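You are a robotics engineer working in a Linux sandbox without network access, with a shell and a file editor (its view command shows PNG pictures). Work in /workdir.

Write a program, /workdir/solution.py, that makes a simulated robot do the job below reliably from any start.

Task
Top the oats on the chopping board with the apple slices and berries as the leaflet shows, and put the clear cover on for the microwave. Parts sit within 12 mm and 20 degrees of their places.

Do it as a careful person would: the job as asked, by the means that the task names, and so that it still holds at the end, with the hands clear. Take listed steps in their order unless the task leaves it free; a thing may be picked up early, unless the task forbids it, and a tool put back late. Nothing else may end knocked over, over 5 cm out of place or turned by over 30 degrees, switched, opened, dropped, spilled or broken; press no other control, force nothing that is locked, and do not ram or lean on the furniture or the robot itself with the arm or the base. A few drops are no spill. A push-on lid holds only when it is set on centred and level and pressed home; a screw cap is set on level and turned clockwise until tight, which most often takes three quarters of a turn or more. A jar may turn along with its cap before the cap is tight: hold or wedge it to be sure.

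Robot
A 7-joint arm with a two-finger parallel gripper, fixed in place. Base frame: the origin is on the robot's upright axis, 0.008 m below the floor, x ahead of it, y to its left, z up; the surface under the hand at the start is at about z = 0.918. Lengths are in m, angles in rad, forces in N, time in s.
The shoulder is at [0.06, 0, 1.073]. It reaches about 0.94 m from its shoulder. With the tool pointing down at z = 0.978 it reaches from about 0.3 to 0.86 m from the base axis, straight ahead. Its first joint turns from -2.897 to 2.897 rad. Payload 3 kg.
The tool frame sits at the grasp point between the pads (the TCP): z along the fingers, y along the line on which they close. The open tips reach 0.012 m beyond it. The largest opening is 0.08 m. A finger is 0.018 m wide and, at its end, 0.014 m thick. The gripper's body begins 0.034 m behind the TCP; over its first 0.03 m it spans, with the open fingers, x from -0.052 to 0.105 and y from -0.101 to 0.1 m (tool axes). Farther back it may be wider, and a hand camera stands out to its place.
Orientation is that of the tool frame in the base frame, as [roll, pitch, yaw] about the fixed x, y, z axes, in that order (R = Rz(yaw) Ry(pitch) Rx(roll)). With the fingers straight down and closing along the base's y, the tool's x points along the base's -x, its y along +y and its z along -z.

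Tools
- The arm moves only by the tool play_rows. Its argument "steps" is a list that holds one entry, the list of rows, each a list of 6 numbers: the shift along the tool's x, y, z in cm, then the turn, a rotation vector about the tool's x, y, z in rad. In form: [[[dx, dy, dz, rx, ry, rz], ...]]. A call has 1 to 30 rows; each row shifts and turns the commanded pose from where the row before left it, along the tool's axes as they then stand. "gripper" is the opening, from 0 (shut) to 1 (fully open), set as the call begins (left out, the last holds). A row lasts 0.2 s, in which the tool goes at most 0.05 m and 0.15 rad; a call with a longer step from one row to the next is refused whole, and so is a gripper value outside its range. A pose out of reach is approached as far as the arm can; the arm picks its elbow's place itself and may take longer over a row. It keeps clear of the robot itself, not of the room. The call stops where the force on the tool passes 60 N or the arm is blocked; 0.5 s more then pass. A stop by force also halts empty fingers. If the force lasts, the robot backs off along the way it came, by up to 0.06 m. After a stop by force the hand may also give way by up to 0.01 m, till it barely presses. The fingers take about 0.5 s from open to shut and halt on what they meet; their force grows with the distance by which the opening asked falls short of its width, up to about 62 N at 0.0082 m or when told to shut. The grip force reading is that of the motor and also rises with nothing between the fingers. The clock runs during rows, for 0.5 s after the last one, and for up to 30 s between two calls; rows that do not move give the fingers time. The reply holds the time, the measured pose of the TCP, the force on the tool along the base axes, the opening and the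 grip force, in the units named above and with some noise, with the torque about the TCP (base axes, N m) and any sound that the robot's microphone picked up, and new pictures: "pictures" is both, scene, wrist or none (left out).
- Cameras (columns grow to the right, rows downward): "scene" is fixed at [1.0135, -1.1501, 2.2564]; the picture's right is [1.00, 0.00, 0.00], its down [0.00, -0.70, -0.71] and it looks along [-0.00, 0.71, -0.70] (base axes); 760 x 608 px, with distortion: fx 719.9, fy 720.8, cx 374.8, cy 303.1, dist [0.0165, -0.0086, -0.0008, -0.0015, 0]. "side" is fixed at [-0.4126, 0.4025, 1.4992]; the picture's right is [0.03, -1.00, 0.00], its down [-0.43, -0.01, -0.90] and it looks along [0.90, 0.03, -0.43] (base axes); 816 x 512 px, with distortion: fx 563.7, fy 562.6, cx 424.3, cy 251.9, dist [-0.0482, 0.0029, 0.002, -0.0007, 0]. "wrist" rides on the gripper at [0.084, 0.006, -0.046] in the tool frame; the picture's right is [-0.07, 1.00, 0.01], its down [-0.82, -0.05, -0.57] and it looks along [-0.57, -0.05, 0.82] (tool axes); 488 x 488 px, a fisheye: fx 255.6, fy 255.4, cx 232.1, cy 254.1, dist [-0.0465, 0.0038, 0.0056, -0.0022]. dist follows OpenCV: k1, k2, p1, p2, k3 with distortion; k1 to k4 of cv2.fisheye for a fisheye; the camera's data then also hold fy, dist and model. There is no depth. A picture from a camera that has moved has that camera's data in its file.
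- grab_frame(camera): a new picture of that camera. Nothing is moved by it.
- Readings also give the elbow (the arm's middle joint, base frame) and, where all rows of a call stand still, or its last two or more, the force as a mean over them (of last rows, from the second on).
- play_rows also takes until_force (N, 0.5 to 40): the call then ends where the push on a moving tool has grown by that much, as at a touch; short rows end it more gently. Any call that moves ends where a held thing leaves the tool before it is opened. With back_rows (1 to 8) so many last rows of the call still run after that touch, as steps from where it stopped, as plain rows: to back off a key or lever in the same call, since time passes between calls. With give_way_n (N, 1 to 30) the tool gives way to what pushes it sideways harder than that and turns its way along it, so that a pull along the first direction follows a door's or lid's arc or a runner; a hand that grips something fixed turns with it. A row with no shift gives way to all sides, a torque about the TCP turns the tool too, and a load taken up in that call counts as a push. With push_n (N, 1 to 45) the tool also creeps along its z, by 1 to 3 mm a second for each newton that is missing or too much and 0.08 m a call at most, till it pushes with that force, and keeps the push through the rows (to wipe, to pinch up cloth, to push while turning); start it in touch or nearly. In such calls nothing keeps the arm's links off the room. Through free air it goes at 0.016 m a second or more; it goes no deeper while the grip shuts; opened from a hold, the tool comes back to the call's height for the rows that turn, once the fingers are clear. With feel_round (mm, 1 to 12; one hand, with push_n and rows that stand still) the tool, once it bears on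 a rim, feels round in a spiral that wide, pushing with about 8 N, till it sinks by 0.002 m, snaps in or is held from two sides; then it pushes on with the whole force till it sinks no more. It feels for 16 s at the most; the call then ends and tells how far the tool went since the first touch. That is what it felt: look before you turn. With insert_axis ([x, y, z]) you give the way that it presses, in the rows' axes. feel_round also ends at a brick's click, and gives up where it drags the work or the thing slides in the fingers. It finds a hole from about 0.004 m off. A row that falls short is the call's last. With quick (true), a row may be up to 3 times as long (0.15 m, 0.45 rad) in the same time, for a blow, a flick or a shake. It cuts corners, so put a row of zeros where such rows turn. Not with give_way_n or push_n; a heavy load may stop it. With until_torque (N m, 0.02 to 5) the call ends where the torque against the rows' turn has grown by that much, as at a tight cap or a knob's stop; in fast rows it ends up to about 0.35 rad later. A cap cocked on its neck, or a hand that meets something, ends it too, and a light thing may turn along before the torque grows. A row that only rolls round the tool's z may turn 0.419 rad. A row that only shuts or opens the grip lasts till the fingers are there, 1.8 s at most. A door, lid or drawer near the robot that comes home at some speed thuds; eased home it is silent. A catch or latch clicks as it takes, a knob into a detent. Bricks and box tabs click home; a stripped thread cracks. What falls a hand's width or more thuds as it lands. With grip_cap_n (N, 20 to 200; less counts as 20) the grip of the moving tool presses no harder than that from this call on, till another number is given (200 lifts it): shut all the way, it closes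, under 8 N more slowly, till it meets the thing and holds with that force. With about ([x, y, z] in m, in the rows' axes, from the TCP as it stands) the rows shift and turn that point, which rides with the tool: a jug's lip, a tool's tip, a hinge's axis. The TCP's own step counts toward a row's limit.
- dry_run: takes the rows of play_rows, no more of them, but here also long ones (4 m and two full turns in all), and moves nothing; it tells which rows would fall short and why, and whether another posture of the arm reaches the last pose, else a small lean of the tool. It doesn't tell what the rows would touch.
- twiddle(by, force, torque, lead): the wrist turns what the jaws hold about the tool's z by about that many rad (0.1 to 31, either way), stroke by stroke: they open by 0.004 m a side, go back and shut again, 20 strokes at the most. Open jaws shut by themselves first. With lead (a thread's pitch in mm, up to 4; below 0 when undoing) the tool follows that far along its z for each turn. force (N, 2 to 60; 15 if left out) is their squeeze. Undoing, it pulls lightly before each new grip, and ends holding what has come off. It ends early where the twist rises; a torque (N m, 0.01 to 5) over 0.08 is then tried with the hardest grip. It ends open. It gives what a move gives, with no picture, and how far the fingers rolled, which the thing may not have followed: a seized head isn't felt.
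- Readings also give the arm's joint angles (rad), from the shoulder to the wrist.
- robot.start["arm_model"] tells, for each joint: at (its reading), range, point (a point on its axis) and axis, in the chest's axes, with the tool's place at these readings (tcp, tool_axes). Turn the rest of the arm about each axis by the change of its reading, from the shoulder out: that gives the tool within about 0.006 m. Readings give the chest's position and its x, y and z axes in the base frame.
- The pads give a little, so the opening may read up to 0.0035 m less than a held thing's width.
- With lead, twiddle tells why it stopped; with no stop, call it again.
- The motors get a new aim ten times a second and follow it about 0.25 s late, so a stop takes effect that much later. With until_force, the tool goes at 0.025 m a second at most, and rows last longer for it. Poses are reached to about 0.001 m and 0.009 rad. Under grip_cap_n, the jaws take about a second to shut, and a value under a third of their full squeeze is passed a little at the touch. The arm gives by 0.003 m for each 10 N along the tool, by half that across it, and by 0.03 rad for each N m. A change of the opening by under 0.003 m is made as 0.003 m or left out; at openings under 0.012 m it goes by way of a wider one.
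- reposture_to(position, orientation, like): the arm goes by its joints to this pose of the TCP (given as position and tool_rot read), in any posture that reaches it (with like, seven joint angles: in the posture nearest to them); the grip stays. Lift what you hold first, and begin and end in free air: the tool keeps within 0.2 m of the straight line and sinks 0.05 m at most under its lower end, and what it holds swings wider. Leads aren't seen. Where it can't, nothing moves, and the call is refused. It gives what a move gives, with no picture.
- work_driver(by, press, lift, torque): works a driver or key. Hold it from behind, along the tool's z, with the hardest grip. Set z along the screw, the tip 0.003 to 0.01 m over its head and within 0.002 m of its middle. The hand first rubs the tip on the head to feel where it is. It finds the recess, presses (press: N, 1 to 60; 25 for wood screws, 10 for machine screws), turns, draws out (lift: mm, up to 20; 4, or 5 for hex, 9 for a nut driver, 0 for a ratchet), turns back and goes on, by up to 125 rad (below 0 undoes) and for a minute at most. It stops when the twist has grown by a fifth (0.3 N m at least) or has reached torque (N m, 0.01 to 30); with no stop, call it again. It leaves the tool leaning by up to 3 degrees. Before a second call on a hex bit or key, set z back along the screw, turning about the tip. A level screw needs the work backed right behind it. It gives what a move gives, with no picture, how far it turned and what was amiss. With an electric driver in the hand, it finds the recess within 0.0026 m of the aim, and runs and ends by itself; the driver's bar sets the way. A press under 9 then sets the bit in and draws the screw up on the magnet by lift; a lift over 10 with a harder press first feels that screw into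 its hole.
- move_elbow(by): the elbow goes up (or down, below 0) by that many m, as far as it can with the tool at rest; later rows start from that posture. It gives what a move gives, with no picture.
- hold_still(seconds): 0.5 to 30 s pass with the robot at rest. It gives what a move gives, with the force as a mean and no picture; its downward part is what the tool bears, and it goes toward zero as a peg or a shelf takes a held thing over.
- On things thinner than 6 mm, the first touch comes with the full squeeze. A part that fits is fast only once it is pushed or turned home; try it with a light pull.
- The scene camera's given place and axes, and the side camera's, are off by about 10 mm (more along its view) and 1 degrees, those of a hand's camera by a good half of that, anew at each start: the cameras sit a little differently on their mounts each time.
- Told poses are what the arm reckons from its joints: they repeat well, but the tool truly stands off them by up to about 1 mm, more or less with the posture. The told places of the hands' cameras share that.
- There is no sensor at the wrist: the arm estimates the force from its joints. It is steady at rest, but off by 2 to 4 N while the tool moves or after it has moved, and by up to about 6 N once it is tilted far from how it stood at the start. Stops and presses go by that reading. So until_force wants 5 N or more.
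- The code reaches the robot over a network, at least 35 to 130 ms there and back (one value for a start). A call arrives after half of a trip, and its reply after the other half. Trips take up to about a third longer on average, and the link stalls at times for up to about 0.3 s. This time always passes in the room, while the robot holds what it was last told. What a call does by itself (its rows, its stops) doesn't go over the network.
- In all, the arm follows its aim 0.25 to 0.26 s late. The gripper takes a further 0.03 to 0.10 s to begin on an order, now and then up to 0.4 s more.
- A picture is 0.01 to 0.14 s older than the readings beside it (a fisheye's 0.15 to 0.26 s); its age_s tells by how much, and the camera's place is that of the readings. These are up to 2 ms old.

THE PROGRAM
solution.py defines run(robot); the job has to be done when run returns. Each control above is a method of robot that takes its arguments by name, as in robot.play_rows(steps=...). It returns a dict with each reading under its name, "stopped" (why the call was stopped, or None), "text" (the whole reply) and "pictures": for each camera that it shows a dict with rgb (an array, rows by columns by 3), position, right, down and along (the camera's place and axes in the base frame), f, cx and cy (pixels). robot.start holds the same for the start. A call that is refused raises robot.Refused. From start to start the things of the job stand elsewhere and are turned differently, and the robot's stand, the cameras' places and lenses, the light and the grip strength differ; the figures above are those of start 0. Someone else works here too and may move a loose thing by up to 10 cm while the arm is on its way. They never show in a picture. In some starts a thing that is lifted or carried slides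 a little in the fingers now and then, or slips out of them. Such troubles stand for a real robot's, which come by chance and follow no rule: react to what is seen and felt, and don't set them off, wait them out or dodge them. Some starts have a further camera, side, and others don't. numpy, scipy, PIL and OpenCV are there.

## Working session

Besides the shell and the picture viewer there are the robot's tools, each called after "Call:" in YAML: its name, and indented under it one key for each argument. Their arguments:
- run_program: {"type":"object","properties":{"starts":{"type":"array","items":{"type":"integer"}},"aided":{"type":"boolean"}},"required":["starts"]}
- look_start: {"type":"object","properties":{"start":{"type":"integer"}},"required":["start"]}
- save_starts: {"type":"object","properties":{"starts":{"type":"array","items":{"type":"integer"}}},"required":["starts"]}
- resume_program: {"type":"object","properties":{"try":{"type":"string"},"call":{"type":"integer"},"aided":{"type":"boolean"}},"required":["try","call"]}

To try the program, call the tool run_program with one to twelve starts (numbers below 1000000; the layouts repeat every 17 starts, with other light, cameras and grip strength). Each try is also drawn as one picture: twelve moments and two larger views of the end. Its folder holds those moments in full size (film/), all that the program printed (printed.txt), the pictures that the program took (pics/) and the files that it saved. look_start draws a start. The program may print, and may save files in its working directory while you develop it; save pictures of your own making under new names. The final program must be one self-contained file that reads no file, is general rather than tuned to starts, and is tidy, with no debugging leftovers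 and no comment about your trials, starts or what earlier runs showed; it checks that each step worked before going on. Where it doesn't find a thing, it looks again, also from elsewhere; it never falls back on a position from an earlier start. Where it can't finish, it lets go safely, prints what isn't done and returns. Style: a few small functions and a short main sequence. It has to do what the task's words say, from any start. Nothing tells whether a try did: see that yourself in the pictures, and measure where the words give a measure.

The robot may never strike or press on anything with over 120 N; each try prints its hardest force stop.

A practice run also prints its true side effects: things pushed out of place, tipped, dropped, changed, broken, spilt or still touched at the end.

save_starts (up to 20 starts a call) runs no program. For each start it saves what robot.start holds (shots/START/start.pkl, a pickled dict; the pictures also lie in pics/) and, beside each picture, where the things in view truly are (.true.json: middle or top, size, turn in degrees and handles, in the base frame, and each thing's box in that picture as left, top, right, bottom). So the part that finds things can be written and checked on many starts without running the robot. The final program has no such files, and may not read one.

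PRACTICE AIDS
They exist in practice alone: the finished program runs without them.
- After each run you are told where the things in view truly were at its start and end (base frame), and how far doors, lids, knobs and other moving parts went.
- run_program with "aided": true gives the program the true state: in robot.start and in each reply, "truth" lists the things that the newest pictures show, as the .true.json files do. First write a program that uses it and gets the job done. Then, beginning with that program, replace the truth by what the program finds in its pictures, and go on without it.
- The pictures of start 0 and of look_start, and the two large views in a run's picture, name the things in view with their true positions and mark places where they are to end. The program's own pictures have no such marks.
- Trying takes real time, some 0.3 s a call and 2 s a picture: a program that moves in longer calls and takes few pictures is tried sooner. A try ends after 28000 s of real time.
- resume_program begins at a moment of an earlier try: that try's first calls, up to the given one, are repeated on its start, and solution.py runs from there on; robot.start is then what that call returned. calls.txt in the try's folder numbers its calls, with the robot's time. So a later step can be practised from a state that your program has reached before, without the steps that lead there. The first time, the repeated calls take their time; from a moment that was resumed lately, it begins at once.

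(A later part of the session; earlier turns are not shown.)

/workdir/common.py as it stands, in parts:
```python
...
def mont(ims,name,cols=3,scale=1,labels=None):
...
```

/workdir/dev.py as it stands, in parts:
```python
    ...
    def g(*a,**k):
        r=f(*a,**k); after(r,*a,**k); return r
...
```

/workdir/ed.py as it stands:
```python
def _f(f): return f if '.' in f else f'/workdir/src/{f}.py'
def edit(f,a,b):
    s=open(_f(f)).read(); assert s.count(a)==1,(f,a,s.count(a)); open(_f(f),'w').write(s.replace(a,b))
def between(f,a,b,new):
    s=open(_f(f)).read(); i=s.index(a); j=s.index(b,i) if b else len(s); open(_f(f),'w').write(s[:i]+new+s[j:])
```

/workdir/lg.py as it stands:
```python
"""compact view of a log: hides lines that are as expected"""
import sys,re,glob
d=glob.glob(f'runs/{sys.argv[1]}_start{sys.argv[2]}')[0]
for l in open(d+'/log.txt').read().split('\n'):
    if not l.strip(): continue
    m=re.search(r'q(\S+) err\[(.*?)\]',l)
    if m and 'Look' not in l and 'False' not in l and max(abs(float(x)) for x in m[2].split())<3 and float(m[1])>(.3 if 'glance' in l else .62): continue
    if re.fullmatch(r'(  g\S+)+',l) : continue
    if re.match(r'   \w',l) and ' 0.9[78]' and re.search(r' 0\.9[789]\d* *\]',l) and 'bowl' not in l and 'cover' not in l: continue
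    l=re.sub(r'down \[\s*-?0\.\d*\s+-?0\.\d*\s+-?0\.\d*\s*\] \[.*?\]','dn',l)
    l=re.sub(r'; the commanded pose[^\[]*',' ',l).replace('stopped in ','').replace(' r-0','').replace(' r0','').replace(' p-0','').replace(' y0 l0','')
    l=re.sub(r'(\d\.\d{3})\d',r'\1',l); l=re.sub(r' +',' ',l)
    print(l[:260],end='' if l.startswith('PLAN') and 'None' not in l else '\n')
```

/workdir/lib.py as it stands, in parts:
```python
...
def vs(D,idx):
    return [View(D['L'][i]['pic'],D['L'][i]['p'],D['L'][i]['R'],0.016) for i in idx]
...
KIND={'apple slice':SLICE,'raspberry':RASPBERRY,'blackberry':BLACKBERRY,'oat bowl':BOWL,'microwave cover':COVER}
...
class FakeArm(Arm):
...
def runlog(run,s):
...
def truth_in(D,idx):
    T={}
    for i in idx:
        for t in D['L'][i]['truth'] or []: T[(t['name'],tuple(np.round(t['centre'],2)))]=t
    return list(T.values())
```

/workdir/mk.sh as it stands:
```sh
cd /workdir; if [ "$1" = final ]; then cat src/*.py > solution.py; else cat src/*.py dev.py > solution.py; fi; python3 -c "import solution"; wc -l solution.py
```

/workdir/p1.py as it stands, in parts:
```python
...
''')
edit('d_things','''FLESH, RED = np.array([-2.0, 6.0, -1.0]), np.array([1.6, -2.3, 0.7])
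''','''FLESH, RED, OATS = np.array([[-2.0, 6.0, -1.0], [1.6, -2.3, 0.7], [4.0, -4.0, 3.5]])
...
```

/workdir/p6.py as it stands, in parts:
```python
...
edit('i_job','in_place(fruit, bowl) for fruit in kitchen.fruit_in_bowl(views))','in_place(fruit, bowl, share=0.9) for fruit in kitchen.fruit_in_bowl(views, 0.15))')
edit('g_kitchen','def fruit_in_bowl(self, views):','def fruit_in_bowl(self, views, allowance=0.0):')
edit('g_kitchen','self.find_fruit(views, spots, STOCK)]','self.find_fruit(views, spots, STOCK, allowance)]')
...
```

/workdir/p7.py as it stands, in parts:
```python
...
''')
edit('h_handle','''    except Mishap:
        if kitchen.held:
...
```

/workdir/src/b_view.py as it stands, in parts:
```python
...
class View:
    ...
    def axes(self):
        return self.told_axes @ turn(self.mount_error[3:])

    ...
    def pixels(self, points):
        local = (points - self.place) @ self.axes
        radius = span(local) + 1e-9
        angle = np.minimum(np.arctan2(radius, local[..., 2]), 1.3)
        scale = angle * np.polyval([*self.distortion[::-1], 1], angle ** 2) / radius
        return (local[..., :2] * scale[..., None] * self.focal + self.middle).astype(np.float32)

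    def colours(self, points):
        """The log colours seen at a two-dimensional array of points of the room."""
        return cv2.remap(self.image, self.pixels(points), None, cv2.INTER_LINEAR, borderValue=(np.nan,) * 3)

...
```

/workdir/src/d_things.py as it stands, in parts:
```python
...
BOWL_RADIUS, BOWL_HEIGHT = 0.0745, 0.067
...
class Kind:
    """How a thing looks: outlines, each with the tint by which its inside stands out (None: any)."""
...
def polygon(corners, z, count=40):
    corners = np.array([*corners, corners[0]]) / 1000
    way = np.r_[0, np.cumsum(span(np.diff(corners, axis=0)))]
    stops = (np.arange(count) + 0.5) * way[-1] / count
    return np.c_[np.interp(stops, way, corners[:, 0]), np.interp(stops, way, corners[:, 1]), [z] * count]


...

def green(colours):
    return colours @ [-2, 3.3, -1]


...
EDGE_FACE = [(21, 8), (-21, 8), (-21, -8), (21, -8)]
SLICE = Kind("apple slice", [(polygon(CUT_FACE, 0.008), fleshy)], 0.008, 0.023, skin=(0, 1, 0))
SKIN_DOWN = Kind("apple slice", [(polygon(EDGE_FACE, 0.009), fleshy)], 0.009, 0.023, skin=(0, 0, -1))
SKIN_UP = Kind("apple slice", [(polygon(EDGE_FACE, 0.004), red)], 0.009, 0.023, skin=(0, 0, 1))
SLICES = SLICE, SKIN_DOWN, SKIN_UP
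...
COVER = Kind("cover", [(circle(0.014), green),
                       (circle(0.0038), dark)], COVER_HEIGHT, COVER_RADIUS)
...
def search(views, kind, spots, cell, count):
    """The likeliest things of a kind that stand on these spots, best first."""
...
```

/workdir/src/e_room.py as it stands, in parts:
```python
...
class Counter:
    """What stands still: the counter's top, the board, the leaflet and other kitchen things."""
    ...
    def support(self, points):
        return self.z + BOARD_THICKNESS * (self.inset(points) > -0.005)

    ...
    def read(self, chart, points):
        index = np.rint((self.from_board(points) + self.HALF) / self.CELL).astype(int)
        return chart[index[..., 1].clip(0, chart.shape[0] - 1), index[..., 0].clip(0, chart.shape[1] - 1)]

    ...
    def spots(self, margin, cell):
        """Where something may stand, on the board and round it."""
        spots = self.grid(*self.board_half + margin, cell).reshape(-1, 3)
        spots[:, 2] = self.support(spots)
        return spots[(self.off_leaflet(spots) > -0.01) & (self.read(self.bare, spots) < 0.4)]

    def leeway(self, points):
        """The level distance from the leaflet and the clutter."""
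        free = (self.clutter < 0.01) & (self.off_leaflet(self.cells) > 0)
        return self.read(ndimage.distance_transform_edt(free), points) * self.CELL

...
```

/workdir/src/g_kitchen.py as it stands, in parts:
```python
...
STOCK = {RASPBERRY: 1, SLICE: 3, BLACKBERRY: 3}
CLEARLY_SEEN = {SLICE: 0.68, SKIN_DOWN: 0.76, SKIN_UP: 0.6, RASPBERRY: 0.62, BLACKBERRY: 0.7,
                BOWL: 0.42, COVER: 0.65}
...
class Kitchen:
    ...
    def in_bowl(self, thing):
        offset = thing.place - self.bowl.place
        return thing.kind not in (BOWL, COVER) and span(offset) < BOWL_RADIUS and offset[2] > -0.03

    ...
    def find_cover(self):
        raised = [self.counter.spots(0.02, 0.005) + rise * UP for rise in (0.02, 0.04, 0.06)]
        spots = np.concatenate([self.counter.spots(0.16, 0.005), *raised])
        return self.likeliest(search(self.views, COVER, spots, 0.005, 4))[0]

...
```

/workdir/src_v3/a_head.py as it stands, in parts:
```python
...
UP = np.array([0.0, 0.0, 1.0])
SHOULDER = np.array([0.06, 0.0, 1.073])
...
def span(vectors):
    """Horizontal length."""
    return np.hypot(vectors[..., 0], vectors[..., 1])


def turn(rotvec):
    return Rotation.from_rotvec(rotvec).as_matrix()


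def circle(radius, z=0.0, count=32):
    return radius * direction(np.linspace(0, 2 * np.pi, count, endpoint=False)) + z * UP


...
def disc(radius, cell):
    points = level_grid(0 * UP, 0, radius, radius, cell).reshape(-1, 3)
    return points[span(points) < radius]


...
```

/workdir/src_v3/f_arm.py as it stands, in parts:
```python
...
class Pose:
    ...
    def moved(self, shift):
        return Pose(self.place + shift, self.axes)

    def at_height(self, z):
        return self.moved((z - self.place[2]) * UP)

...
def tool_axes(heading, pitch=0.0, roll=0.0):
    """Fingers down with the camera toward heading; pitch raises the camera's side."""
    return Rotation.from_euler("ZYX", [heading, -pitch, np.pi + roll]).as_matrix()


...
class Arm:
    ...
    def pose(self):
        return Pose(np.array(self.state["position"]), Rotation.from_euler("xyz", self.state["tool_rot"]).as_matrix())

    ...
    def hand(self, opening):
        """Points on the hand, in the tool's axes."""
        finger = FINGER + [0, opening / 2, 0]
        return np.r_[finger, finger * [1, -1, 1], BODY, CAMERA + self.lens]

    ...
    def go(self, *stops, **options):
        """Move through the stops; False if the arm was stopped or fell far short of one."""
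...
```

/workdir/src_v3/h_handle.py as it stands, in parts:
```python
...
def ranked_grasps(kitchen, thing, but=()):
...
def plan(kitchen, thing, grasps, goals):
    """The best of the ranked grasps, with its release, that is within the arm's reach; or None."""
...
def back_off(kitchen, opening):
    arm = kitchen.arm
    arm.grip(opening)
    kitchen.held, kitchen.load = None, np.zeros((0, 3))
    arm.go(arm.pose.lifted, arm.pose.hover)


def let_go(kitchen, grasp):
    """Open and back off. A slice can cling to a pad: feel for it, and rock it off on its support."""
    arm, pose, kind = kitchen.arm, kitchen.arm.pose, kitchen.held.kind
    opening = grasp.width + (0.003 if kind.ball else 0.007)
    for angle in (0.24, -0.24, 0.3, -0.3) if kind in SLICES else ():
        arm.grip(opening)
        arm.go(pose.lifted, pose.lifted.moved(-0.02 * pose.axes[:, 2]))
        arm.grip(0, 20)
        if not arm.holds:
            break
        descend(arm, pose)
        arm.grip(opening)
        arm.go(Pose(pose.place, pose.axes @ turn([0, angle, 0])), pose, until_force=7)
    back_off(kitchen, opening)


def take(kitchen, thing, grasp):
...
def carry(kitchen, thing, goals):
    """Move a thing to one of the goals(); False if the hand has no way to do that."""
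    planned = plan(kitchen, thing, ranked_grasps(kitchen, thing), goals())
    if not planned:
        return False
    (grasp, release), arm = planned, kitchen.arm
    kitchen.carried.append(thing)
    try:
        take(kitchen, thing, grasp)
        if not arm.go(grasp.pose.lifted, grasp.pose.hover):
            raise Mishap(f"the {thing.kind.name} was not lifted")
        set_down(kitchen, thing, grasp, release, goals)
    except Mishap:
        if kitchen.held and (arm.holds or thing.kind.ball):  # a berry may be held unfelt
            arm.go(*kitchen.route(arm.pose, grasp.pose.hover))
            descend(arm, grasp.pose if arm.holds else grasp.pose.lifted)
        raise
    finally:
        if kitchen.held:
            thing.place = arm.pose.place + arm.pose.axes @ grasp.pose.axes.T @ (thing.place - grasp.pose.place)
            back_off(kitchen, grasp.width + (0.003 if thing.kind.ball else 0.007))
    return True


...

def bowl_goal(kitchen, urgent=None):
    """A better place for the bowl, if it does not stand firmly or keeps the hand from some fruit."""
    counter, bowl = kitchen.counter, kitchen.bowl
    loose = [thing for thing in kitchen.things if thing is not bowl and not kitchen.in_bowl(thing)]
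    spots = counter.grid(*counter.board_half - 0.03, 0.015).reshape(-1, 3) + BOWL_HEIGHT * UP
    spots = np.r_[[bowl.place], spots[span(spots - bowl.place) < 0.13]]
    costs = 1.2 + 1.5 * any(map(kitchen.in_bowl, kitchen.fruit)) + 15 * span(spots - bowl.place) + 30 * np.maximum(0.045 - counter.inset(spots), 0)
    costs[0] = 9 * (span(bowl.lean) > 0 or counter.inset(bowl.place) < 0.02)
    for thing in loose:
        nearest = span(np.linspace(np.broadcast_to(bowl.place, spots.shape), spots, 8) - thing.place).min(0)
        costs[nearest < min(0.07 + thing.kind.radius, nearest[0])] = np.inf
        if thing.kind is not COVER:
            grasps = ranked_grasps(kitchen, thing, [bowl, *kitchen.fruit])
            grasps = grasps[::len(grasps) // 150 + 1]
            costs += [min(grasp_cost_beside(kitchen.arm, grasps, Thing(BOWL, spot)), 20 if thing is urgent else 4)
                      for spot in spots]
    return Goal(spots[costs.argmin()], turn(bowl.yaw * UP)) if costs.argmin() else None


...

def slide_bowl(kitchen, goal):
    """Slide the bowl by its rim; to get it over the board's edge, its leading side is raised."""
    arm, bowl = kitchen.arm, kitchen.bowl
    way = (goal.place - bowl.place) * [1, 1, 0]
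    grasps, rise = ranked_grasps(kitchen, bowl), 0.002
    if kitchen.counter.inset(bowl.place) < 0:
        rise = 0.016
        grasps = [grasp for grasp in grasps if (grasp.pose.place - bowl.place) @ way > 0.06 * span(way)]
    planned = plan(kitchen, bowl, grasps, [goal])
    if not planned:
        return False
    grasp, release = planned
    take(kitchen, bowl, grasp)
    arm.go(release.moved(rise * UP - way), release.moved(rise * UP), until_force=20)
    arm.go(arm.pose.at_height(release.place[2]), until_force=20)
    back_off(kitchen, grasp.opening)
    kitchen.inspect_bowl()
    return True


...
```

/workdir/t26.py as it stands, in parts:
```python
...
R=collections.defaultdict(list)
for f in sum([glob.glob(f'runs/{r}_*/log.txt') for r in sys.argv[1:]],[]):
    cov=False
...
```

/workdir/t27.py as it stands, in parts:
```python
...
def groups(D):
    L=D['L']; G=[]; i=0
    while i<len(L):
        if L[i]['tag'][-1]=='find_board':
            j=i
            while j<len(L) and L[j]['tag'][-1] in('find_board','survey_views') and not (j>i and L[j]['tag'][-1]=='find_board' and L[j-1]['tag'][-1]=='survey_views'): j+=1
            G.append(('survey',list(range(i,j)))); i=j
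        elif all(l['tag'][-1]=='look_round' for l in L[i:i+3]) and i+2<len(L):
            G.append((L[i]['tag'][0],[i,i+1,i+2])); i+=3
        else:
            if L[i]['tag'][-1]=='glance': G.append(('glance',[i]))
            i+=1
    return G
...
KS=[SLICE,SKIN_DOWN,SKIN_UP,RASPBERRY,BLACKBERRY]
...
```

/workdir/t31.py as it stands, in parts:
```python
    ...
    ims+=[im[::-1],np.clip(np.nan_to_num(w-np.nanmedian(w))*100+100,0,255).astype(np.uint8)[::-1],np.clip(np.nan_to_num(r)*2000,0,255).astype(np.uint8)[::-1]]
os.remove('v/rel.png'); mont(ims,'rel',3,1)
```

Call:
run_program:
  starts: [111,116,202,200,201,203,204,206]
  aided: true

```text
start 111: the program ran to its end; ended at 743 s after 446 calls; force stops 0; side effects: none; picture: runs/034_start111/film.png
truly, at the start (base frame, m): oat bowl middle [0.493, 0.544, 0.966], turned -47.0 degrees; apple slice middle [0.45, 0.425, 0.94], turned -20.0 degrees; blackberry middle [0.62, 0.502, 0.943], turned 130.0 degrees; apple slice middle [0.654, 0.545, 0.94], turned -47.0 degrees; blackberry middle [0.427, 0.657, 0.943], turned -31.0 degrees; apple slice middle [0.497, 0.363, 0.94], turned -69.0 degrees; blackberry middle [0.586, 0.487, 0.943], turned -34.0 degrees; raspberry middle [0.586, 0.579, 0.943], turned 167.0 degrees; microwave cover middle [0.285, 0.615, 0.965], turned -46.0 degrees; apple middle [0.187, 0.731, 0.95], turned -71.0 degrees
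truly, at the end (base frame, m): oat bowl middle [0.437, 0.524, 0.966], turned -48.0 degrees; apple slice middle [0.446, 0.483, 0.993], turned -78.0 degrees; blackberry middle [0.427, 0.566, 0.996], turned -173.0 degrees; apple slice middle [0.396, 0.536, 0.993], turned 161.0 degrees; blackberry middle [0.477, 0.511, 0.996], turned -108.0 degrees; apple slice middle [0.467, 0.551, 0.993], turned 43.0 degrees; blackberry middle [0.404, 0.494, 0.996], turned 52.0 degrees; raspberry middle [0.437, 0.52, 0.996], turned 52.0 degrees; microwave cover middle [0.439, 0.522, 1.023], turned -63.0 degrees; chopping board middle [0.462, 0.556, 0.925], turned -42.0 degrees; apple middle [0.187, 0.731, 0.95], turned -71.0 degrees; leaflet middle [0.539, 0.856, 1.056], turned -42.0 degrees
truly, parts that move: kitchen scale tare button slides from 0 (shut) to 2 (open) mm: -0 at the start, -0 to -0 on the way, -0 at the end
Looking again: the apple slice was not gripped. / The oats are topped and covered.

start 116: the program ran to its end; ended at 1393 s after 633 calls; force stops 0; side effects: none; picture: runs/034_start116/film.png
truly, at the start (base frame, m): oat bowl middle [0.474, 0.44, 0.947], turned -32.0 degrees; apple slice middle [0.29, 0.42, 0.909], turned 117.0 degrees; blackberry middle [0.564, 0.561, 0.911], turned -101.0 degrees; apple slice middle [0.626, 0.474, 0.908], turned -39.0 degrees; blackberry middle [0.663, 0.341, 0.911], turned -77.0 degrees; apple slice middle [0.485, 0.26, 0.908], turned 33.0 degrees; blackberry middle [0.468, 0.614, 0.911], turned 60.0 degrees; raspberry middle [0.434, 0.637, 0.911], turned -11.0 degrees; microwave cover middle [0.321, 0.58, 0.946], turned 180.0 degrees; apple middle [0.155, 0.628, 0.933], turned -55.0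 degrees
truly, at the end (base frame, m): oat bowl middle [0.474, 0.44, 0.947], turned -32.0 degrees; apple slice middle [0.266, 0.338, 0.909], turned -69.0 degrees; blackberry middle [0.564, 0.561, 0.911], turned -101.0 degrees; apple slice middle [0.43, 0.441, 0.974], turned 178.0 degrees; blackberry middle [0.663, 0.341, 0.911], turned -77.0 degrees; apple slice middle [0.496, 0.474, 0.974], turned 57.0 degrees; blackberry middle [0.468, 0.614, 0.911], turned 60.0 degrees; raspberry middle [0.434, 0.637, 0.911], turned -11.0 degrees; microwave cover middle [0.321, 0.58, 0.946], turned 180.0 degrees; chopping board middle [0.436, 0.474, 0.907], turned -40.0 degrees; leaflet middle [0.49, 0.767, 1.037], turned -40.0 degrees; apple middle [0.155, 0.628, 0.933], turned -55.0 degrees; spoon middle [0.722, 0.582, 0.908], turned -115.0 degrees
truly, parts that move: kitchen scale tare button slides from 0 (shut) to 2 (open) mm: -0 at the start, -0 to -0 on the way, -0 at the end
thing left the tool; the commanded pose is now the measured one. / Looking again: the apple slice is not where it was seen. / Looking again: no apple slice was found. / Looking again: the apple slice is not where it was seen. / Looking again: the apple slice is not where it was seen. / Looking again: no apple slice was found. / Looking again: no apple slice was found. / Looking again: the apple slice is not where it was seen. / Looking again: no apple slice was found. / Looking again: the apple slice is not where it was seen. / Looking again: no apple slice was found. / Looking again: no apple slice was found. / Not in place: apple slice, raspberry, blackberry, blackberry, blackberry, cover.

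start 202: the program ran to its end; ended at 677 s after 392 calls; force stops 0; side effects: none; picture: runs/034_start202/film.png
truly, at the start (base frame, m): oat bowl middle [0.494, 0.453, 0.96], turned -39.0 degrees; apple slice middle [0.382, 0.396, 0.929], turned 26.0 degrees; blackberry middle [0.632, 0.423, 0.937], turned -135.0 degrees; apple slice middle [0.619, 0.256, 0.934], turned -121.0 degrees; blackberry middle [0.54, 0.241, 0.922], turned -13.0 degrees; apple slice middle [0.584, 0.302, 0.934], turned 92.0 degrees; blackberry middle [0.702, 0.381, 0.937], turned -7.0 degrees; raspberry middle [0.656, 0.538, 0.922], turned -103.0 degrees; microwave cover middle [0.335, 0.588, 0.959], turned 2.0 degrees; apple middle [0.202, 0.639, 0.944], turned -129.0 degrees
truly, at the end (base frame, m): oat bowl middle [0.494, 0.453, 0.96], turned -39.0 degrees; apple slice middle [0.51, 0.414, 0.987], turned -69.0 degrees; blackberry middle [0.538, 0.445, 0.99], turned -129.0 degrees; apple slice middle [0.452, 0.459, 0.987], turned 171.0 degrees; blackberry middle [0.467, 0.418, 0.99], turned -22.0 degrees; apple slice middle [0.523, 0.485, 0.987], turned 51.0 degrees; blackberry middle [0.479, 0.492, 0.99], turned 14.0 degrees; raspberry middle [0.494, 0.452, 0.989], turned -61.0 degrees; microwave cover middle [0.495, 0.452, 1.017], turned -7.0 degrees; chopping board middle [0.491, 0.474, 0.919], turned -39.0 degrees; apple middle [0.202, 0.639, 0.944], turned -129.0 degrees; leaflet middle [0.517, 0.758, 1.044], turned -36.0 degrees
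truly, parts that move: kitchen scale tare button slides from 0 (shut) to 2 (open) mm: -0 at the start, -0 to -0 on the way, -0 at the end
Looking again: the apple slice was not gripped. / The oats are topped and covered.

start 200: the program ran to its end; ended at 639 s after 371 calls; force stops 0; side effects: none; picture: runs/034_start200/film.png
truly, at the start (base frame, m): oat bowl middle [0.459, 0.31, 0.947], turned 39.0 degrees; apple slice middle [0.548, 0.451, 0.925], turned 51.0 degrees; blackberry middle [0.586, 0.257, 0.929], turned -6.0 degrees; apple slice middle [0.612, 0.521, 0.925], turned -71.0 degrees; blackberry middle [0.682, 0.249, 0.929], turned -136.0 degrees; apple slice middle [0.771, 0.275, 0.925], turned 50.0 degrees; blackberry middle [0.636, 0.186, 0.929], turned -150.0 degrees; raspberry middle [0.618, 0.399, 0.928], turned 2.0 degrees; microwave cover middle [0.372, 0.506, 0.95], turned 19.0 degrees
truly, at the end (base frame, m): oat bowl middle [0.479, 0.364, 0.951], turned 37.0 degrees; apple slice middle [0.519, 0.37, 0.978], turned 7.0 degrees; blackberry middle [0.436, 0.359, 0.982], turned 77.0 degrees; apple slice middle [0.463, 0.328, 0.978], turned -113.0 degrees; blackberry middle [0.496, 0.405, 0.982], turned -129.0 degrees; apple slice middle [0.454, 0.396, 0.978], turned 128.0 degrees; blackberry middle [0.505, 0.33, 0.982], turned -98.0 degrees; raspberry middle [0.477, 0.363, 0.981], turned -119.0 degrees; microwave cover middle [0.48, 0.365, 1.008], turned -2.0 degrees; chopping board middle [0.545, 0.421, 0.911], turned -52.0 degrees; apple middle [0.287, 0.636, 0.937], turned -139.0 degrees; leaflet middle [0.667, 0.697, 1.043], turned -51.0 degrees
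truly, parts that move: kitchen scale tare button slides from 0 (shut) to 2 (open) mm: -0 at the start, -0 to -0 on the way, -0 at the end
The oats are topped and covered.

start 201: the program ran to its end; ended at 1215 s after 747 calls; force stops 0; side effects: none; picture: runs/034_start201/film.png
truly, at the start (base frame, m): oat bowl middle [0.474, 0.44, 0.947], turned -32.0 degrees; apple slice middle [0.28, 0.422, 0.909], turned 118.0 degrees; blackberry middle [0.563, 0.561, 0.911], turned -100.0 degrees; apple slice middle [0.63, 0.479, 0.908], turned -37.0 degrees; blackberry middle [0.663, 0.341, 0.911], turned -77.0 degrees; apple slice middle [0.485, 0.26, 0.908], turned 33.0 degrees; blackberry middle [0.468, 0.614, 0.911], turned 60.0 degrees; raspberry middle [0.434, 0.637, 0.911], turned -11.0 degrees; microwave cover middle [0.321, 0.58, 0.946], turned 180.0 degrees
truly, at the end (base frame, m): oat bowl middle [0.521, 0.376, 0.947], turned -32.0 degrees; apple slice middle [0.481, 0.379, 0.974], turned 178.0 degrees; blackberry middle [0.565, 0.376, 0.977], turned -148.0 degrees; apple slice middle [0.543, 0.411, 0.974], turned 58.0 degrees; blackberry middle [0.5, 0.415, 0.978], turned -109.0 degrees; apple slice middle [0.54, 0.34, 0.974], turned -62.0 degrees; blackberry middle [0.498, 0.338, 0.978], turned 73.0 degrees; raspberry middle [0.523, 0.371, 0.977], turned -126.0 degrees; microwave cover middle [0.52, 0.377, 1.005], turned 148.0 degrees; chopping board middle [0.436, 0.474, 0.907], turned -40.0 degrees; leaflet middle [0.489, 0.767, 1.037], turned -40.0 degrees; spoon middle [0.722, 0.582, 0.908], turned -115.0 degrees; apple middle [0.155, 0.628, 0.933], turned -55.0 degrees; quarter-cup measure middle [0.788, 0.375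, 0.912], turned 25.0 degrees
truly, parts that move: kitchen scale tare button slides from 0 (shut) to 2 (open) mm: -0 at the start, -0 to -0 on the way, -0 at the end
Looking again: the apple slice was not gripped. / Looking again: the apple slice was not gripped. / Looking again: the apple slice is not where it was seen. / The oats are topped and covered.

start 203: the program ran to its end; ended at 12596 s after 9299 calls; force stops 0; side effects: spoon tipped; spoon on the floor; spoon was pushed out of place; bk board was pushed out of place; picture: runs/034_start203/film.png
truly, at the start (base frame, m): oat bowl middle [0.478, 0.23, 0.946], turned -153.0 degrees; apple slice middle [0.417, 0.363, 0.928], turned 38.0 degrees; blackberry middle [0.596, 0.457, 0.932], turned -81.0 degrees; apple slice middle [0.597, 0.52, 0.914], turned 94.0 degrees; blackberry middle [0.526, 0.439, 0.932], turned 28.0 degrees; apple slice middle [0.755, 0.334, 0.915], turned -134.0 degrees; blackberry middle [0.533, 0.592, 0.917], turned 122.0 degrees; raspberry middle [0.62, 0.401, 0.931], turned -82.0 degrees; microwave cover middle [0.358, 0.496, 0.953], turned -83.0 degrees; chopping board middle [0.48, 0.459, 0.913], turned -48.0 degrees
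truly, at the end (base frame, m): oat bowl middle [0.607, 0.394, 0.939], turned -150.0 degrees; apple slice middle [0.626, 0.359, 0.967], turned -61.0 degrees; blackberry middle [0.692, 0.54, 0.932], turned -42.0 degrees; apple slice middle [0.613, 0.689, 0.914], turned 165.0 degrees; blackberry middle [0.547, 0.584, 0.932], turned 126.0 degrees; apple slice middle [0.627, 0.43, 0.967], turned -120.0 degrees; blackberry middle [0.563, 0.699, 0.917], turned 135.0 degrees; raspberry middle [0.469, 0.668, 0.931], turned -43.0 degrees; microwave cover middle [0.379, 0.538, 0.953], turned -44.0 degrees; chopping board middle [0.496, 0.585, 0.913], turned -9.0 degrees; leaflet middle [0.606, 0.83, 1.04], turned -24.0 degrees; quarter-cup measure middle [0.828, 0.286, 0.917], turned 6.0 degrees
truly, parts that move: kitchen scale tare button slides from 0 (shut) to 2 (open) mm: -0 at the start, -0 to -0 on the way, -0 at the end
 is not where it was seen. / Looking again: the apple slice is not where it was seen. / Looking again: the apple slice is not where it was seen. / Looking again: the blackberry is not where it was seen. / Looking again: the blackberry is not where it was seen. / Looking again: the fruit does not stay in place. / Looking again: the fruit does not stay in place. / Looking again: the fruit does not stay in place. / Looking again: the fruit does not stay in place. / Looking again: the fruit does not stay in place. / Looking again: the fruit does not stay in place. / Looking again: the fruit does not stay in place. / Not in place: apple slice, raspberry, blackberry, blackberry, blackberry, cover.

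start 204: the program ran to its end; ended at 620 s after 379 calls; force stops 0; side effects: none; picture: runs/034_start204/film.png
truly, at the start (base frame, m): oat bowl middle [0.487, 0.49, 0.967], turned -59.0 degrees; apple slice middle [0.482, 0.647, 0.941], turned 151.0 degrees; blackberry middle [0.537, 0.284, 0.944], turned 176.0 degrees; apple slice middle [0.37, 0.444, 0.941], turned -168.0 degrees; blackberry middle [0.581, 0.562, 0.944], turned -32.0 degrees; apple slice middle [0.532, 0.359, 0.941], turned -96.0 degrees; blackberry middle [0.477, 0.283, 0.929], turned 69.0 degrees; raspberry middle [0.6, 0.413, 0.944], turned -128.0 degrees; microwave cover middle [0.228, 0.563, 0.966], turned 60.0 degrees; chopping board middle [0.415, 0.545, 0.926], turned -40.0 degrees
truly, at the end (base frame, m): oat bowl middle [0.465, 0.493, 0.967], turned -60.0 degrees; apple slice middle [0.465, 0.452, 0.994], turned -90.0 degrees; blackberry middle [0.464, 0.536, 0.997], turned -168.0 degrees; apple slice middle [0.429, 0.513, 0.994], turned 151.0 degrees; blackberry middle [0.504, 0.471, 0.997], turned -92.0 degrees; apple slice middle [0.5, 0.514, 0.994], turned 31.0 degrees; blackberry middle [0.427, 0.471, 0.997], turned 24.0 degrees; raspberry middle [0.464, 0.489, 0.997], turned -167.0 degrees; microwave cover middle [0.464, 0.492, 1.024], turned 31.0 degrees; chopping board middle [0.415, 0.545, 0.926], turned -40.0 degrees; leaflet middle [0.469, 0.837, 1.049], turned -40.0 degrees; apple middle [0.12, 0.707, 0.951], turned -65.0 degrees; spoon middle [0.699, 0.659, 0.926], turned -151.0 degrees
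truly, parts that move: kitchen scale tare button slides from 0 (shut) to 2 (open) mm: -0 at the start, -0 to -0 on the way, -0 at the end
The oats are topped and covered.

start 206: the program ran to its end; ended at 1038 s after 603 calls; force stops 0; side effects: none; picture: runs/034_start206/film.png
truly, at the start (base frame, m): oat bowl middle [0.612, 0.434, 0.966], turned -36.0 degrees; apple slice middle [0.806, 0.36, 0.94], turned 42.0 degrees; blackberry middle [0.615, 0.213, 0.93], turned 140.0 degrees; apple slice middle [0.453, 0.367, 0.927], turned 107.0 degrees; blackberry middle [0.769, 0.418, 0.944], turned -177.0 degrees; apple slice middle [0.523, 0.341, 0.94], turned -23.0 degrees; blackberry middle [0.772, 0.264, 0.944], turned -1.0 degrees; raspberry middle [0.678, 0.232, 0.943], turned -109.0 degrees; microwave cover middle [0.446, 0.545, 0.965], turned 151.0 degrees
truly, at the end (base frame, m): oat bowl middle [0.612, 0.434, 0.966], turned -36.0 degrees; apple slice middle [0.572, 0.438, 0.993], turned 174.0 degrees; blackberry middle [0.595, 0.475, 0.996], turned 178.0 degrees; apple slice middle [0.629, 0.397, 0.993], turned -66.0 degrees; blackberry middle [0.655, 0.43, 0.997], turned 148.0 degrees; apple slice middle [0.636, 0.468, 0.993], turned 54.0 degrees; blackberry middle [0.585, 0.399, 0.997], turned -7.0 degrees; raspberry middle [0.608, 0.436, 0.996], turned -18.0 degrees; microwave cover middle [0.611, 0.434, 1.024], turned 144.0 degrees; chopping board middle [0.593, 0.431, 0.926], turned -42.0 degrees; apple middle [0.299, 0.58, 0.952], turned -111.0 degrees; leaflet middle [0.642, 0.725, 1.059], turned -45.0 degrees
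truly, parts that move: kitchen scale tare button slides from 0 (shut) to 2 (open) mm: -0 at the start, -0 to -0 on the way, -0 at the end
Looking again: the apple slice was not gripped. / Looking again: the apple slice was not gripped. / The oats are topped and covered.
```

```bash
cd /workdir; python3 lg.py 034 203 | grep -E "bowl|Look|STOP" | cut -c1-400 | head -12; echo; python3 lg.py 034 116 | grep -E "PLAN|Look|STOP|m[0-9]+ apple" | cut -c1-300 | head -7; echo; for s in 111 202 201 206; do python3 lg.py 034 $s | grep -B1 -E "not gripped" | grep -E "PLAN|Look" | cut -c1-330; done
```

```text
 bowl [0.473 0.227 0.978] y207 l10 q0.87 
PLAN 35 t 75.9 bowl [0.542 0.204 0.987] h-108 p-8 r-6 w50 wd0.004 sl0.018 c0.00 -> [0.639 0.213 0.987] h-108 r-11 w52 g22.0>22.0@0.2 B dn g0.0>5.3@22.0 g22.0>22.0@0.0
 m27 apple [0.399 0.356 0.910] y68 l14 q0.26 err[-62.3 -20.8 -17.7] tilt0Looking again: the apple slice is not where it was seen.
 bowl [0.570 0.225 0.972] y228 l0 q0.85 
PLAN 111 t 229.2 bowl [0.547 0.295 0.974] h-162 r11 w-13 wd0.004 sl0.018 c0.01 -> [0.567 0.391 0.988] h-162 r11 w-20 g22.0>22.0@0.1 B dn g0.0>5.6@22.4 g22.0>22.4@0.1
PLAN 153 t 308.9 bowl [0.510 0.326 0.974 ] h-98 r11 w46 wd0.004 sl0.018 c0.00 -> [0.566 0.297 0.988] h-98 r11 w52 g22.0>22.4@0.3 B dn g0.0>4.6@21.7 g22.0>21.3@0.1
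 m79 apple [0.600 0.552 0.927] y164 l16 q0.17 err[ -6.3 -67.3 13.4] tilt0Looking again: the apple slice is not where it was seen.
 bowl [0.633 0.291 0.972] y220 l0 q0.88 
PLAN 277 t 519.9 bowl [0.586 0.347 0.974] h-140 r11 w7 wd0.004 sl0.018 c0.01 -> [0.566 0.456 0.988] h-140 r11 w-2 g22.0>22.4@0.1 B dn g0.0>4.2@21.9 g22.0>21.7@0.1
 m135 apple [0.606 0.622 0.925] y345 l24 q0.21 err[ -6.9 -66.2 11.1] tilt0Looking again: the apple slice is not where it was seen.
 bowl [0.606 0.394 0.972] y210 l0 q0.85 
PLAN 486 t 897.9 bowl None

PLAN 49 t 111.3 apple slice [0.485 0.259 0.915] h-146 p-9 w3 wd0.018 sl0.013 c0.24 -> [0.495 0.474 0.983] h-122 p-9 w11 dn g0.0>17.7@16.3 B dn B g25.0>24.9@0.0
PLAN 88 t 161.3 apple slice [0.283 0.416 0.919] h28 p52 w147 wd0.046 sl0.013 c1.02 -> [0.550 0.291 0.935 ] h-0 p-34 w149 dn g0.0>44.1@16.6 STOP 100 row 2: the held thing left the tool [0.238, 0.392, 1.030] [-0.6, 0.4, 0.3] 0.032 0.1
 g53.0>53.4@0.0Looking again: row 2: the held thing left the tool 
 m50 apple [0.692 0.517 0.910] y257 l15 q0.51 err[66.8 43.8 2.3] tilt0Looking again: the apple slice is not where it was seen.
PLAN 200 t 417.5 apple slice [0.628 0.476 0.921] h-130 p9 w10 wd0.046 sl0.013 c1.43 -> [0.623 0.422 0.936] h-135 p9 w8 dn g0.0>44.1@15.8 dn g53.0>53.1@0.0
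PLAN 234 t 467.6 apple slice [0.619 0.419 0.930] h-45 w98 wd0.018 sl0.013 c0.03 -> [0.432 0.441 0.984] h178 w-52 dn g0.0>17.7@16.5 B SLID[2. 0. 2.] dn B SLID[ 2. -0. 2.] g25.0>24.6@0.0
 m83 apple [0.429 0.442 0.976] y179 l0 q0.83 err[-0.2 1. 2.1] tilt0Looking again: no apple slice was found.

PLAN 144 t 266.7 apple slice [0.581 0.379 0.946] h-43 w101 wd0.018 sl0.013 c0.01 -> [0.397 0.536 1.000] h162 w-76 dn g0.0>17.6@19.7 B dn B g25.0>24.8@0.1
PLAN 176 t 312.7 apple slice [0.447 0.418 0.949 ] h-108 p-26 w24 wd0.046 sl0.013 c0.49 -> [0.528 0.364 0.95 ] h-135 p-26 w7 dn g0.0>0.0@31.8 g59.0>59.0@0.0Looking again: the apple slice was not gripped.
PLAN 46 t 109.6 apple slice [0.584 0.301 0.940] h-88 w63 wd0.018 sl0.013 c0.00 -> [0.521 0.483 0.994] h-129 w5 dn g0.0>0.0@8.0 g31.0>31.0@0.1Looking again: the apple slice was not gripped.
PLAN 74 t 149.6 apple slice [0.273 0.418 0.920] h27 p52 w144 wd0.046 sl0.013 c0.84 -> [0.365 0.425 0.935] h-135 p-34 w-9 dn g0.0>44.2@18.2 dn g53.0>53.2@0.1
PLAN 113 t 211.8 apple slice [0.372 0.432 0.930] h139 w-95 wd0.018 sl0.013 c0.03 -> [0.543 0.410 0.984] h-122 w18 dn g0.0>0.0@4.4 g31.0>31.0@0.0Looking again: the apple slice was not gripped.
PLAN 275 t 495.1 apple slice [0.480 0.256 0.916] h-146 p-17 w2 wd0.018 sl0.013 c0.84 -> [0.54 0.406 0.984] h-122 p-17 w18 STOP 282 row 1: the force on the tool changed by as much as was asked [0.481, 0.256, 0.930] [-1.2, -1.7, 0.3] 0.030 0.0
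 down [ 0.6 -0.2 13.5] [-1.2, -1.7, 0.3] g31.0>30.7@0.1Looking again: the apple slice was not gripped.
PLAN 45 t 107.8 apple slice [0.521 0.336 0.948] h-132 p-9 w12 wd0.044 sl0.013 c0.47 -> [0.674 0.282 0.949] h-18 p-9 w137 dn g0.0>0.0@26.0 g57.0>56.8@0.0Looking again: the apple slice was not gripped.
PLAN 205 t 397.1 apple slice [0.453 0.369 0.939] h-137 p-17 w-0 wd0.044 sl0.013 c1.38 -> [0.669 0.294 0.954] h-117 p-17 w37 STOP 212 row 1: the force on the tool changed by as much as was asked [0.453, 0.369, 0.951] [-0.1, -1.0, 4.2] 0.056 0.0
 down [ 0.2 0.6 12.7] [-0.1, -1.0, 4.2] g57.0>56.6@0.3Looking again: the apple slice was not gripped.
```

```bash
cd /workdir && export OMP_NUM_THREADS=1 OPENBLAS_NUM_THREADS=1; cat > t34.py <<'E'
"""for each failed grip: how far the thing truly moved between the last glance and the next survey"""
from t27 import *
for d in sorted(glob.glob(f'runs/{sys.argv[1]}_start*')):
    s=d.split('start')[1]
    if s in sys.argv[2:] or 'not gripped' not in open(d+'/log.txt').read(): continue
    D=runlog(sys.argv[1],s); L=D['L']
    for i in range(len(L)-14):
        if L[i]['tag'][-1]=='glance' and L[i+1]['tag'][-1]=='find_board':
            p=L[i]['p']+.08*L[i]['R'][:,2]; a=min((t for t in L[i]['truth'] if t['name'] in KIND),key=lambda t:span(t['centre']-p))
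            b=min((t for t in truth_in(D,range(i+1,i+15)) if t['name']==a['name']),key=lambda t:span(np.array(t['centre'])-a['centre']))
            print(s,L[i]['n'],a['name'],((np.array(b['centre'])-a['centre'])@L[i]['R']*1000).round(),b['yaw']-a['yaw'])
E
python3 t34.py 034 203; cat > t24.py <<'E'
from t27 import *
import os
D=runlog('034',116); idx=[g for g in groups(D) if g[0]=='survey'][2][1]; V=vs(D,idx); t=[t for t in truth_in(D,idx) if 'slice' in t['name'] and t['centre'][0]<.3][0]; print(t); p=np.array(t['centre'])
W=[v for v in V if np.isfinite(v.colours(p[None,None])).all()]
os.remove('v/rel.png'); mont([cv2.getRectSubPix(v.rgb,(70,70),tuple(map(float,v.pixels(p)))) for v in W[:8]],'rel',8,2.4)
c=Counter(V); sp=c.spots(.2,.005); sp=sp[span(sp-p)<.03]; print(len(sp),[(KS.index(x.kind),x.place,round(np.degrees(x.yaw)),round(x.quality,2)) for x in search(V,SLICE,sp,.005,1)])
E
python3 t24.py
```

```text
111 182 apple slice [-22. -56.  11.] 0.0
201 116 apple slice [-61.  26.   0.] -9.0
201 280 apple slice [ -3.   5. -16.] -6.0
202 49 apple slice [ 47. -33.   0.] -213.0
206 48 apple slice [-25. -50.   4.] -1.0
206 210 apple slice [0. 0. 0.] 0.0
{'name': 'apple slice', 'centre': [0.266, 0.338, 0.909], 'size': [0.046, 0.018, 0.016], 'yaw': -69.0, 'tilt': 90, 'foot_top_z': [0.9, 0.919]}
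63 [(2, array([0.265, 0.337, 0.91 ]), 111, np.float64(0.4)), (0, array([0.252, 0.312, 0.909]), 486, np.float64(0.14))]
```

View /workdir/v/rel.png

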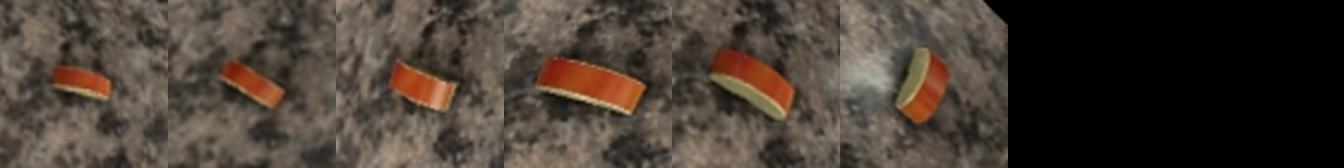

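```bash
cd /workdir && export OMP_NUM_THREADS=1 OPENBLAS_NUM_THREADS=1; cat > t35.py <<'E'
from t27 import *
import os
ims=[]
for s,n,P,op in ((201,280,Pose(np.array([.481,.256,.930]),tool_axes(np.radians(-146),-.3)),.031),(206,210,Pose(np.array([.453,.369,.951]),tool_axes(np.radians(-137),-.3)),.057)):
    D=runlog('034',s); L=D['L']; i=[i for i,l in enumerate(L) if l['n']==n][0]; T=truth_in(D,range(i-3,i+1)); B=[t for t in T if 'board' in t['name']][0]
    H=FakeArm().hand(op); W=P.place+H@P.axes.T; ins=(np.array(B['size'][:2])/2-abs(((W-B['centre'])@turn(np.radians(B['yaw'])*UP))[:,:2])).min(1); top=B['centre'][2]+B['size'][2]/2
    j=np.maximum(-ins,W[:,2]-top).argmin(); print(s,'board',H[j],ins[j].round(4),(W[j,2]-top).round(4))
    for r in (range(i-3,i+1),range(i+1,i+15)): print([(t['centre'],t['yaw'],t.get('tilt')) for t in truth_in(D,r) if 'slice' in t['name'] and span(t['centre']-P.place)<.12])
    ims+=[L[i]['pic']['rgb']]
    for p in W[H[:,2]>.01]: cv2.circle(ims[-1],tuple(vs(D,[i])[0].pixels(p).astype(int).tolist()),1,(0,255,255))
os.remove('v/rel.png'); mont([m[150:400,100:400] for m in ims],'rel',2,1.6)
E
python3 t35.py; grep -B3 "PLAN 205" runs/034_start206/log.txt | cut -c1-200
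```

```text
201 board [-0.009  0.029  0.012] -0.0068 0.0077
[([0.598, 0.27, 0.994], 30.0, 17), ([0.485, 0.26, 0.908], 33.0, 0), ([0.503, 0.265, 0.994], 31.0, 17), ([0.464, 0.252, 0.991], 35.0, 17)]
[([0.481, 0.263, 0.924], 27.0, 0), ([0.488, 0.256, 0.908], 37.0, 0)]
206 board [-0.009  0.029  0.012] -0.0077 0.0097
[([0.47, 0.335, 0.929], 147.0, 90), ([0.454, 0.371, 0.927], 113.0, 0)]
[([0.468, 0.336, 0.929], 147.0, 90), ([0.454, 0.371, 0.927], 113.0, 0)]
  m63 bowl [0.6117 0.4335 1.0006] y0 l0 q0.85 err[-0.3 -0.5  1.1] tilt0
  m63 apple [0.6368 0.4675 0.9946] y54 l0 q0.94 err[ 0.8 -0.5  1.6] tilt0
  m66 apple [0.4546 0.3716 0.9276] y115 l0 q0.88 err[0.6 0.6 0.6] tilt0
PLAN 205 t 397.1 apple slice [0.4536 0.369  0.9391] h-137 p-17 r-0 w-0 wd0.044 sl0.013 c1.38 -> [0.6696 0.2946 0.9541] h-117 p-17 r0 w37
```

View /workdir/v/rel.png

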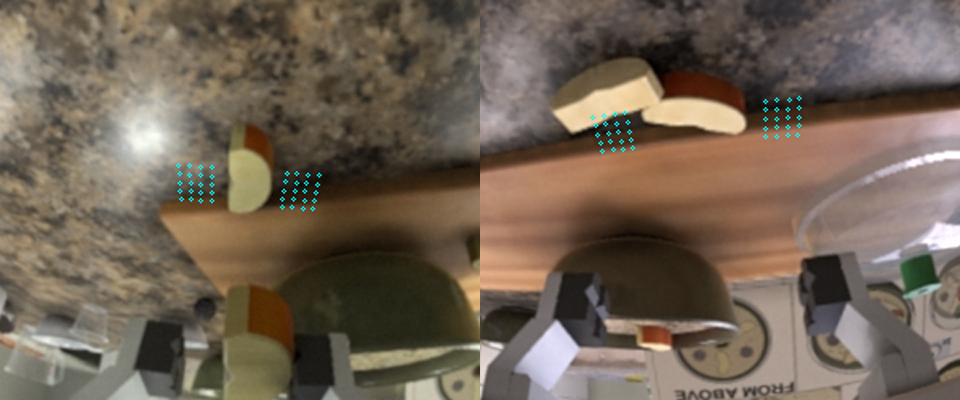

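```bash
cd /workdir && python3 lg.py 034 201 | grep -E "PLAN" | grep -B2 "PLAN 275" | head -2| cut -c1-520; python3 lg.py 034 206 | grep -B6 "PLAN 205" | grep -v "^ [brc]" | cut -c1-520; echo; grep -hoE "g(25|5[0-9])\.0>[0-9.]+@[0-9.]+  g0\.0>[0-9.]+" runs/03[134]_start*/log.txt | sed -E 's/>[0-9.]+@[0-9.]+//; s/\.[0-9]$//' | sort | uniq -c
```

```text
PLAN 210 t 388.8 apple slice [0.472 0.517 0.931] h-27 p17 w102 wd0.044 sl0.013 c0.71 -> [0.469 0.518 0.932] h-117 p17 w12 down [ 0.7 -0.2 1. ] [0.6, -2.0, 0.4] g0.0>42.5@17.7 dn g51.0>51.5@0.0
PLAN 240 t 443.1 apple slice [0.470 0.520 0.929] h135 w-97 wd0.018 sl0.013 c0.05 -> [0.542 0.410 0.983] h-122 w18 dn g0.0>17.7@19.1 B dn B g25.0>24.8@0.0
PLAN 101 t 245.8 apple slice [0.805 0.358 0.951] h-138 p-17 w17 wd0.018 sl0.013 c0.35 -> [0.635 0.465 1.005] h-126 p-17 w15 dn g0.0>17.7@17.5 B dn B g25.0>24.5@0.1
PLAN 134 t 297.2 apple slice [0.574 0.321 0.951] h-113 p-17 w35 wd0.046 sl0.013 c0.35 -> [0.759 0.345 0.952] h-90 p-17 w64 dn g0.0>44.1@17.8 dn g53.0>53.0@0.0
PLAN 165 t 347.1 apple slice [0.758 0.351 0.948] h1 p9 w154 wd0.018 sl0.013 c0.10 -> [0.635 0.466 1.002] h54 p9 w195 dn g0.0>17.7@18.2 B dn B g25.0>24.5@0.1
PLAN 205 t 397.1 apple slice [0.453 0.369 0.939] h-137 p-17 w-0 wd0.044 sl0.013 c1.38 -> [0.669 0.294 0.954] h-117 p-17 w37 STOP 212 row 1: the force on the tool changed by as much as was asked [0.453, 0.369, 0.951] [-0.1, -1.0, 4.2] 0.056 0.0
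```

```bash
cd /workdir && export OMP_NUM_THREADS=1 OPENBLAS_NUM_THREADS=1; cat > p.py <<'E'
from ed import *
edit('h_handle','back_off(kitchen, grasp.width + (0.003 if thing.kind.ball else 0.007))','let_go(kitchen, grasp)')
edit('d_things','''def green(colours):''','''def russet(colours):
    return colours @ [3, -2.2, -0.8]


def green(colours):''')
edit('d_things','''SLICE = Kind(''','''ARCH = np.array([(x, y, 0.0135 * np.sqrt(1 - (x / 0.0228) ** 2) - 0.0045) for x, y, _ in polygon(EDGE_FACE, 0)])
SLICE = Kind(''')
edit('d_things','(polygon(EDGE_FACE, 0.004), red)','(ARCH, russet)')
edit('g_kitchen','SKIN_UP: 0.6,','SKIN_UP: 0.7,')
edit('g_kitchen','self.counter.spots(0.02, 0.005) + rise','self.counter.spots(0.12, 0.005) + rise')
between('h_handle','def bowl_goal','''        if thing.kind is not COVER:
            grasps''','''def bowl_spots(kitchen):
    """Its own place and others for the bowl, with their costs. Its foot is never pushed against the board."""
    counter, bowl = kitchen.counter, kitchen.bowl
    spots = bowl.place + np.r_[[0 * UP], disc(0.13, 0.015)]
    spots[1:, 2] = counter.support(spots[1:]) + BOWL_HEIGHT
    inset = counter.inset(spots)
    if counter.inset(bowl.place - BOWL_HEIGHT * bowl.axes[:, 2]) > -0.015:
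        firmness = inset - 0.025
    else:
        halfway = counter.inset((spots + bowl.place) / 2)
        firmness = np.where((inset >= min(inset[0], -0.1)) & (halfway < -0.05), -0.055 - inset, -1)
    costs = 1.2 + 1.5 * any(map(kitchen.in_bowl, kitchen.fruit)) + 15 * span(spots - bowl.place)
    costs += np.where(firmness > 0.005, 30 * np.maximum(0.02 - firmness, 0), np.inf)
    costs[0] = 9 * (span(bowl.lean) > 0 or firmness[0] < -0.005)
    costs += 40 * np.maximum(0.1 - counter.leeway(spots), 0) + 60 * np.maximum(span(spots - SHOULDER) - 0.73, 0)
    return spots[np.isfinite(costs)], costs[np.isfinite(costs)]


def bowl_goal(kitchen, urgent=None):
    """A better place for the bowl, if it does not stand well or keeps the hand from some fruit."""
    bowl, (spots, costs) = kitchen.bowl, bowl_spots(kitchen)
    ways = np.linspace(np.broadcast_to(bowl.place, spots.shape), spots, 8)
    for thing in (thing for thing in kitchen.things if thing is not bowl and not kitchen.in_bowl(thing)):
        nearest = span(ways - thing.place).min(0)
        costs[nearest < min(0.07 + thing.kind.radius, nearest[0])] = np.inf
''')
between('h_handle','def slide_bowl','''    arm.go(arm.pose.at_height(release''','''def slide_bowl(kitchen, goal):
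    """Slide the bowl by its rim; if it hangs over the board's edge, its leading side is raised."""
    arm, bowl = kitchen.arm, kitchen.bowl
    way = (goal.place - bowl.place) * [1, 1, 0]
    climbs = kitchen.counter.inset(bowl.place) < 0 < kitchen.counter.inset(goal.place)
    grasps = [grasp for grasp in ranked_grasps(kitchen, bowl)
              if not climbs or (grasp.pose.place - bowl.place) @ way > 0.06 * span(way)]
    planned = plan(kitchen, bowl, grasps, [goal])
    if not planned:
        return False
    grasp, release = planned
    take(kitchen, bowl, grasp)
    start, rise = (release.moved(-way), 0.016) if climbs else (grasp.pose, 0.002)
    arm.go(start.moved(rise * UP), release.moved(rise * UP), until_force=20)
''')
E
python3 p.py; sh mk.sh; sed -i 's/^os.remove.*$//' t24.py; python3 t24.py | tail -1
```

```text
1480 solution.py
63 [(2, array([0.264, 0.339, 0.91 ]), 110, np.float64(0.83)), (0, array([0.252, 0.312, 0.909]), 486, np.float64(0.14))]
```

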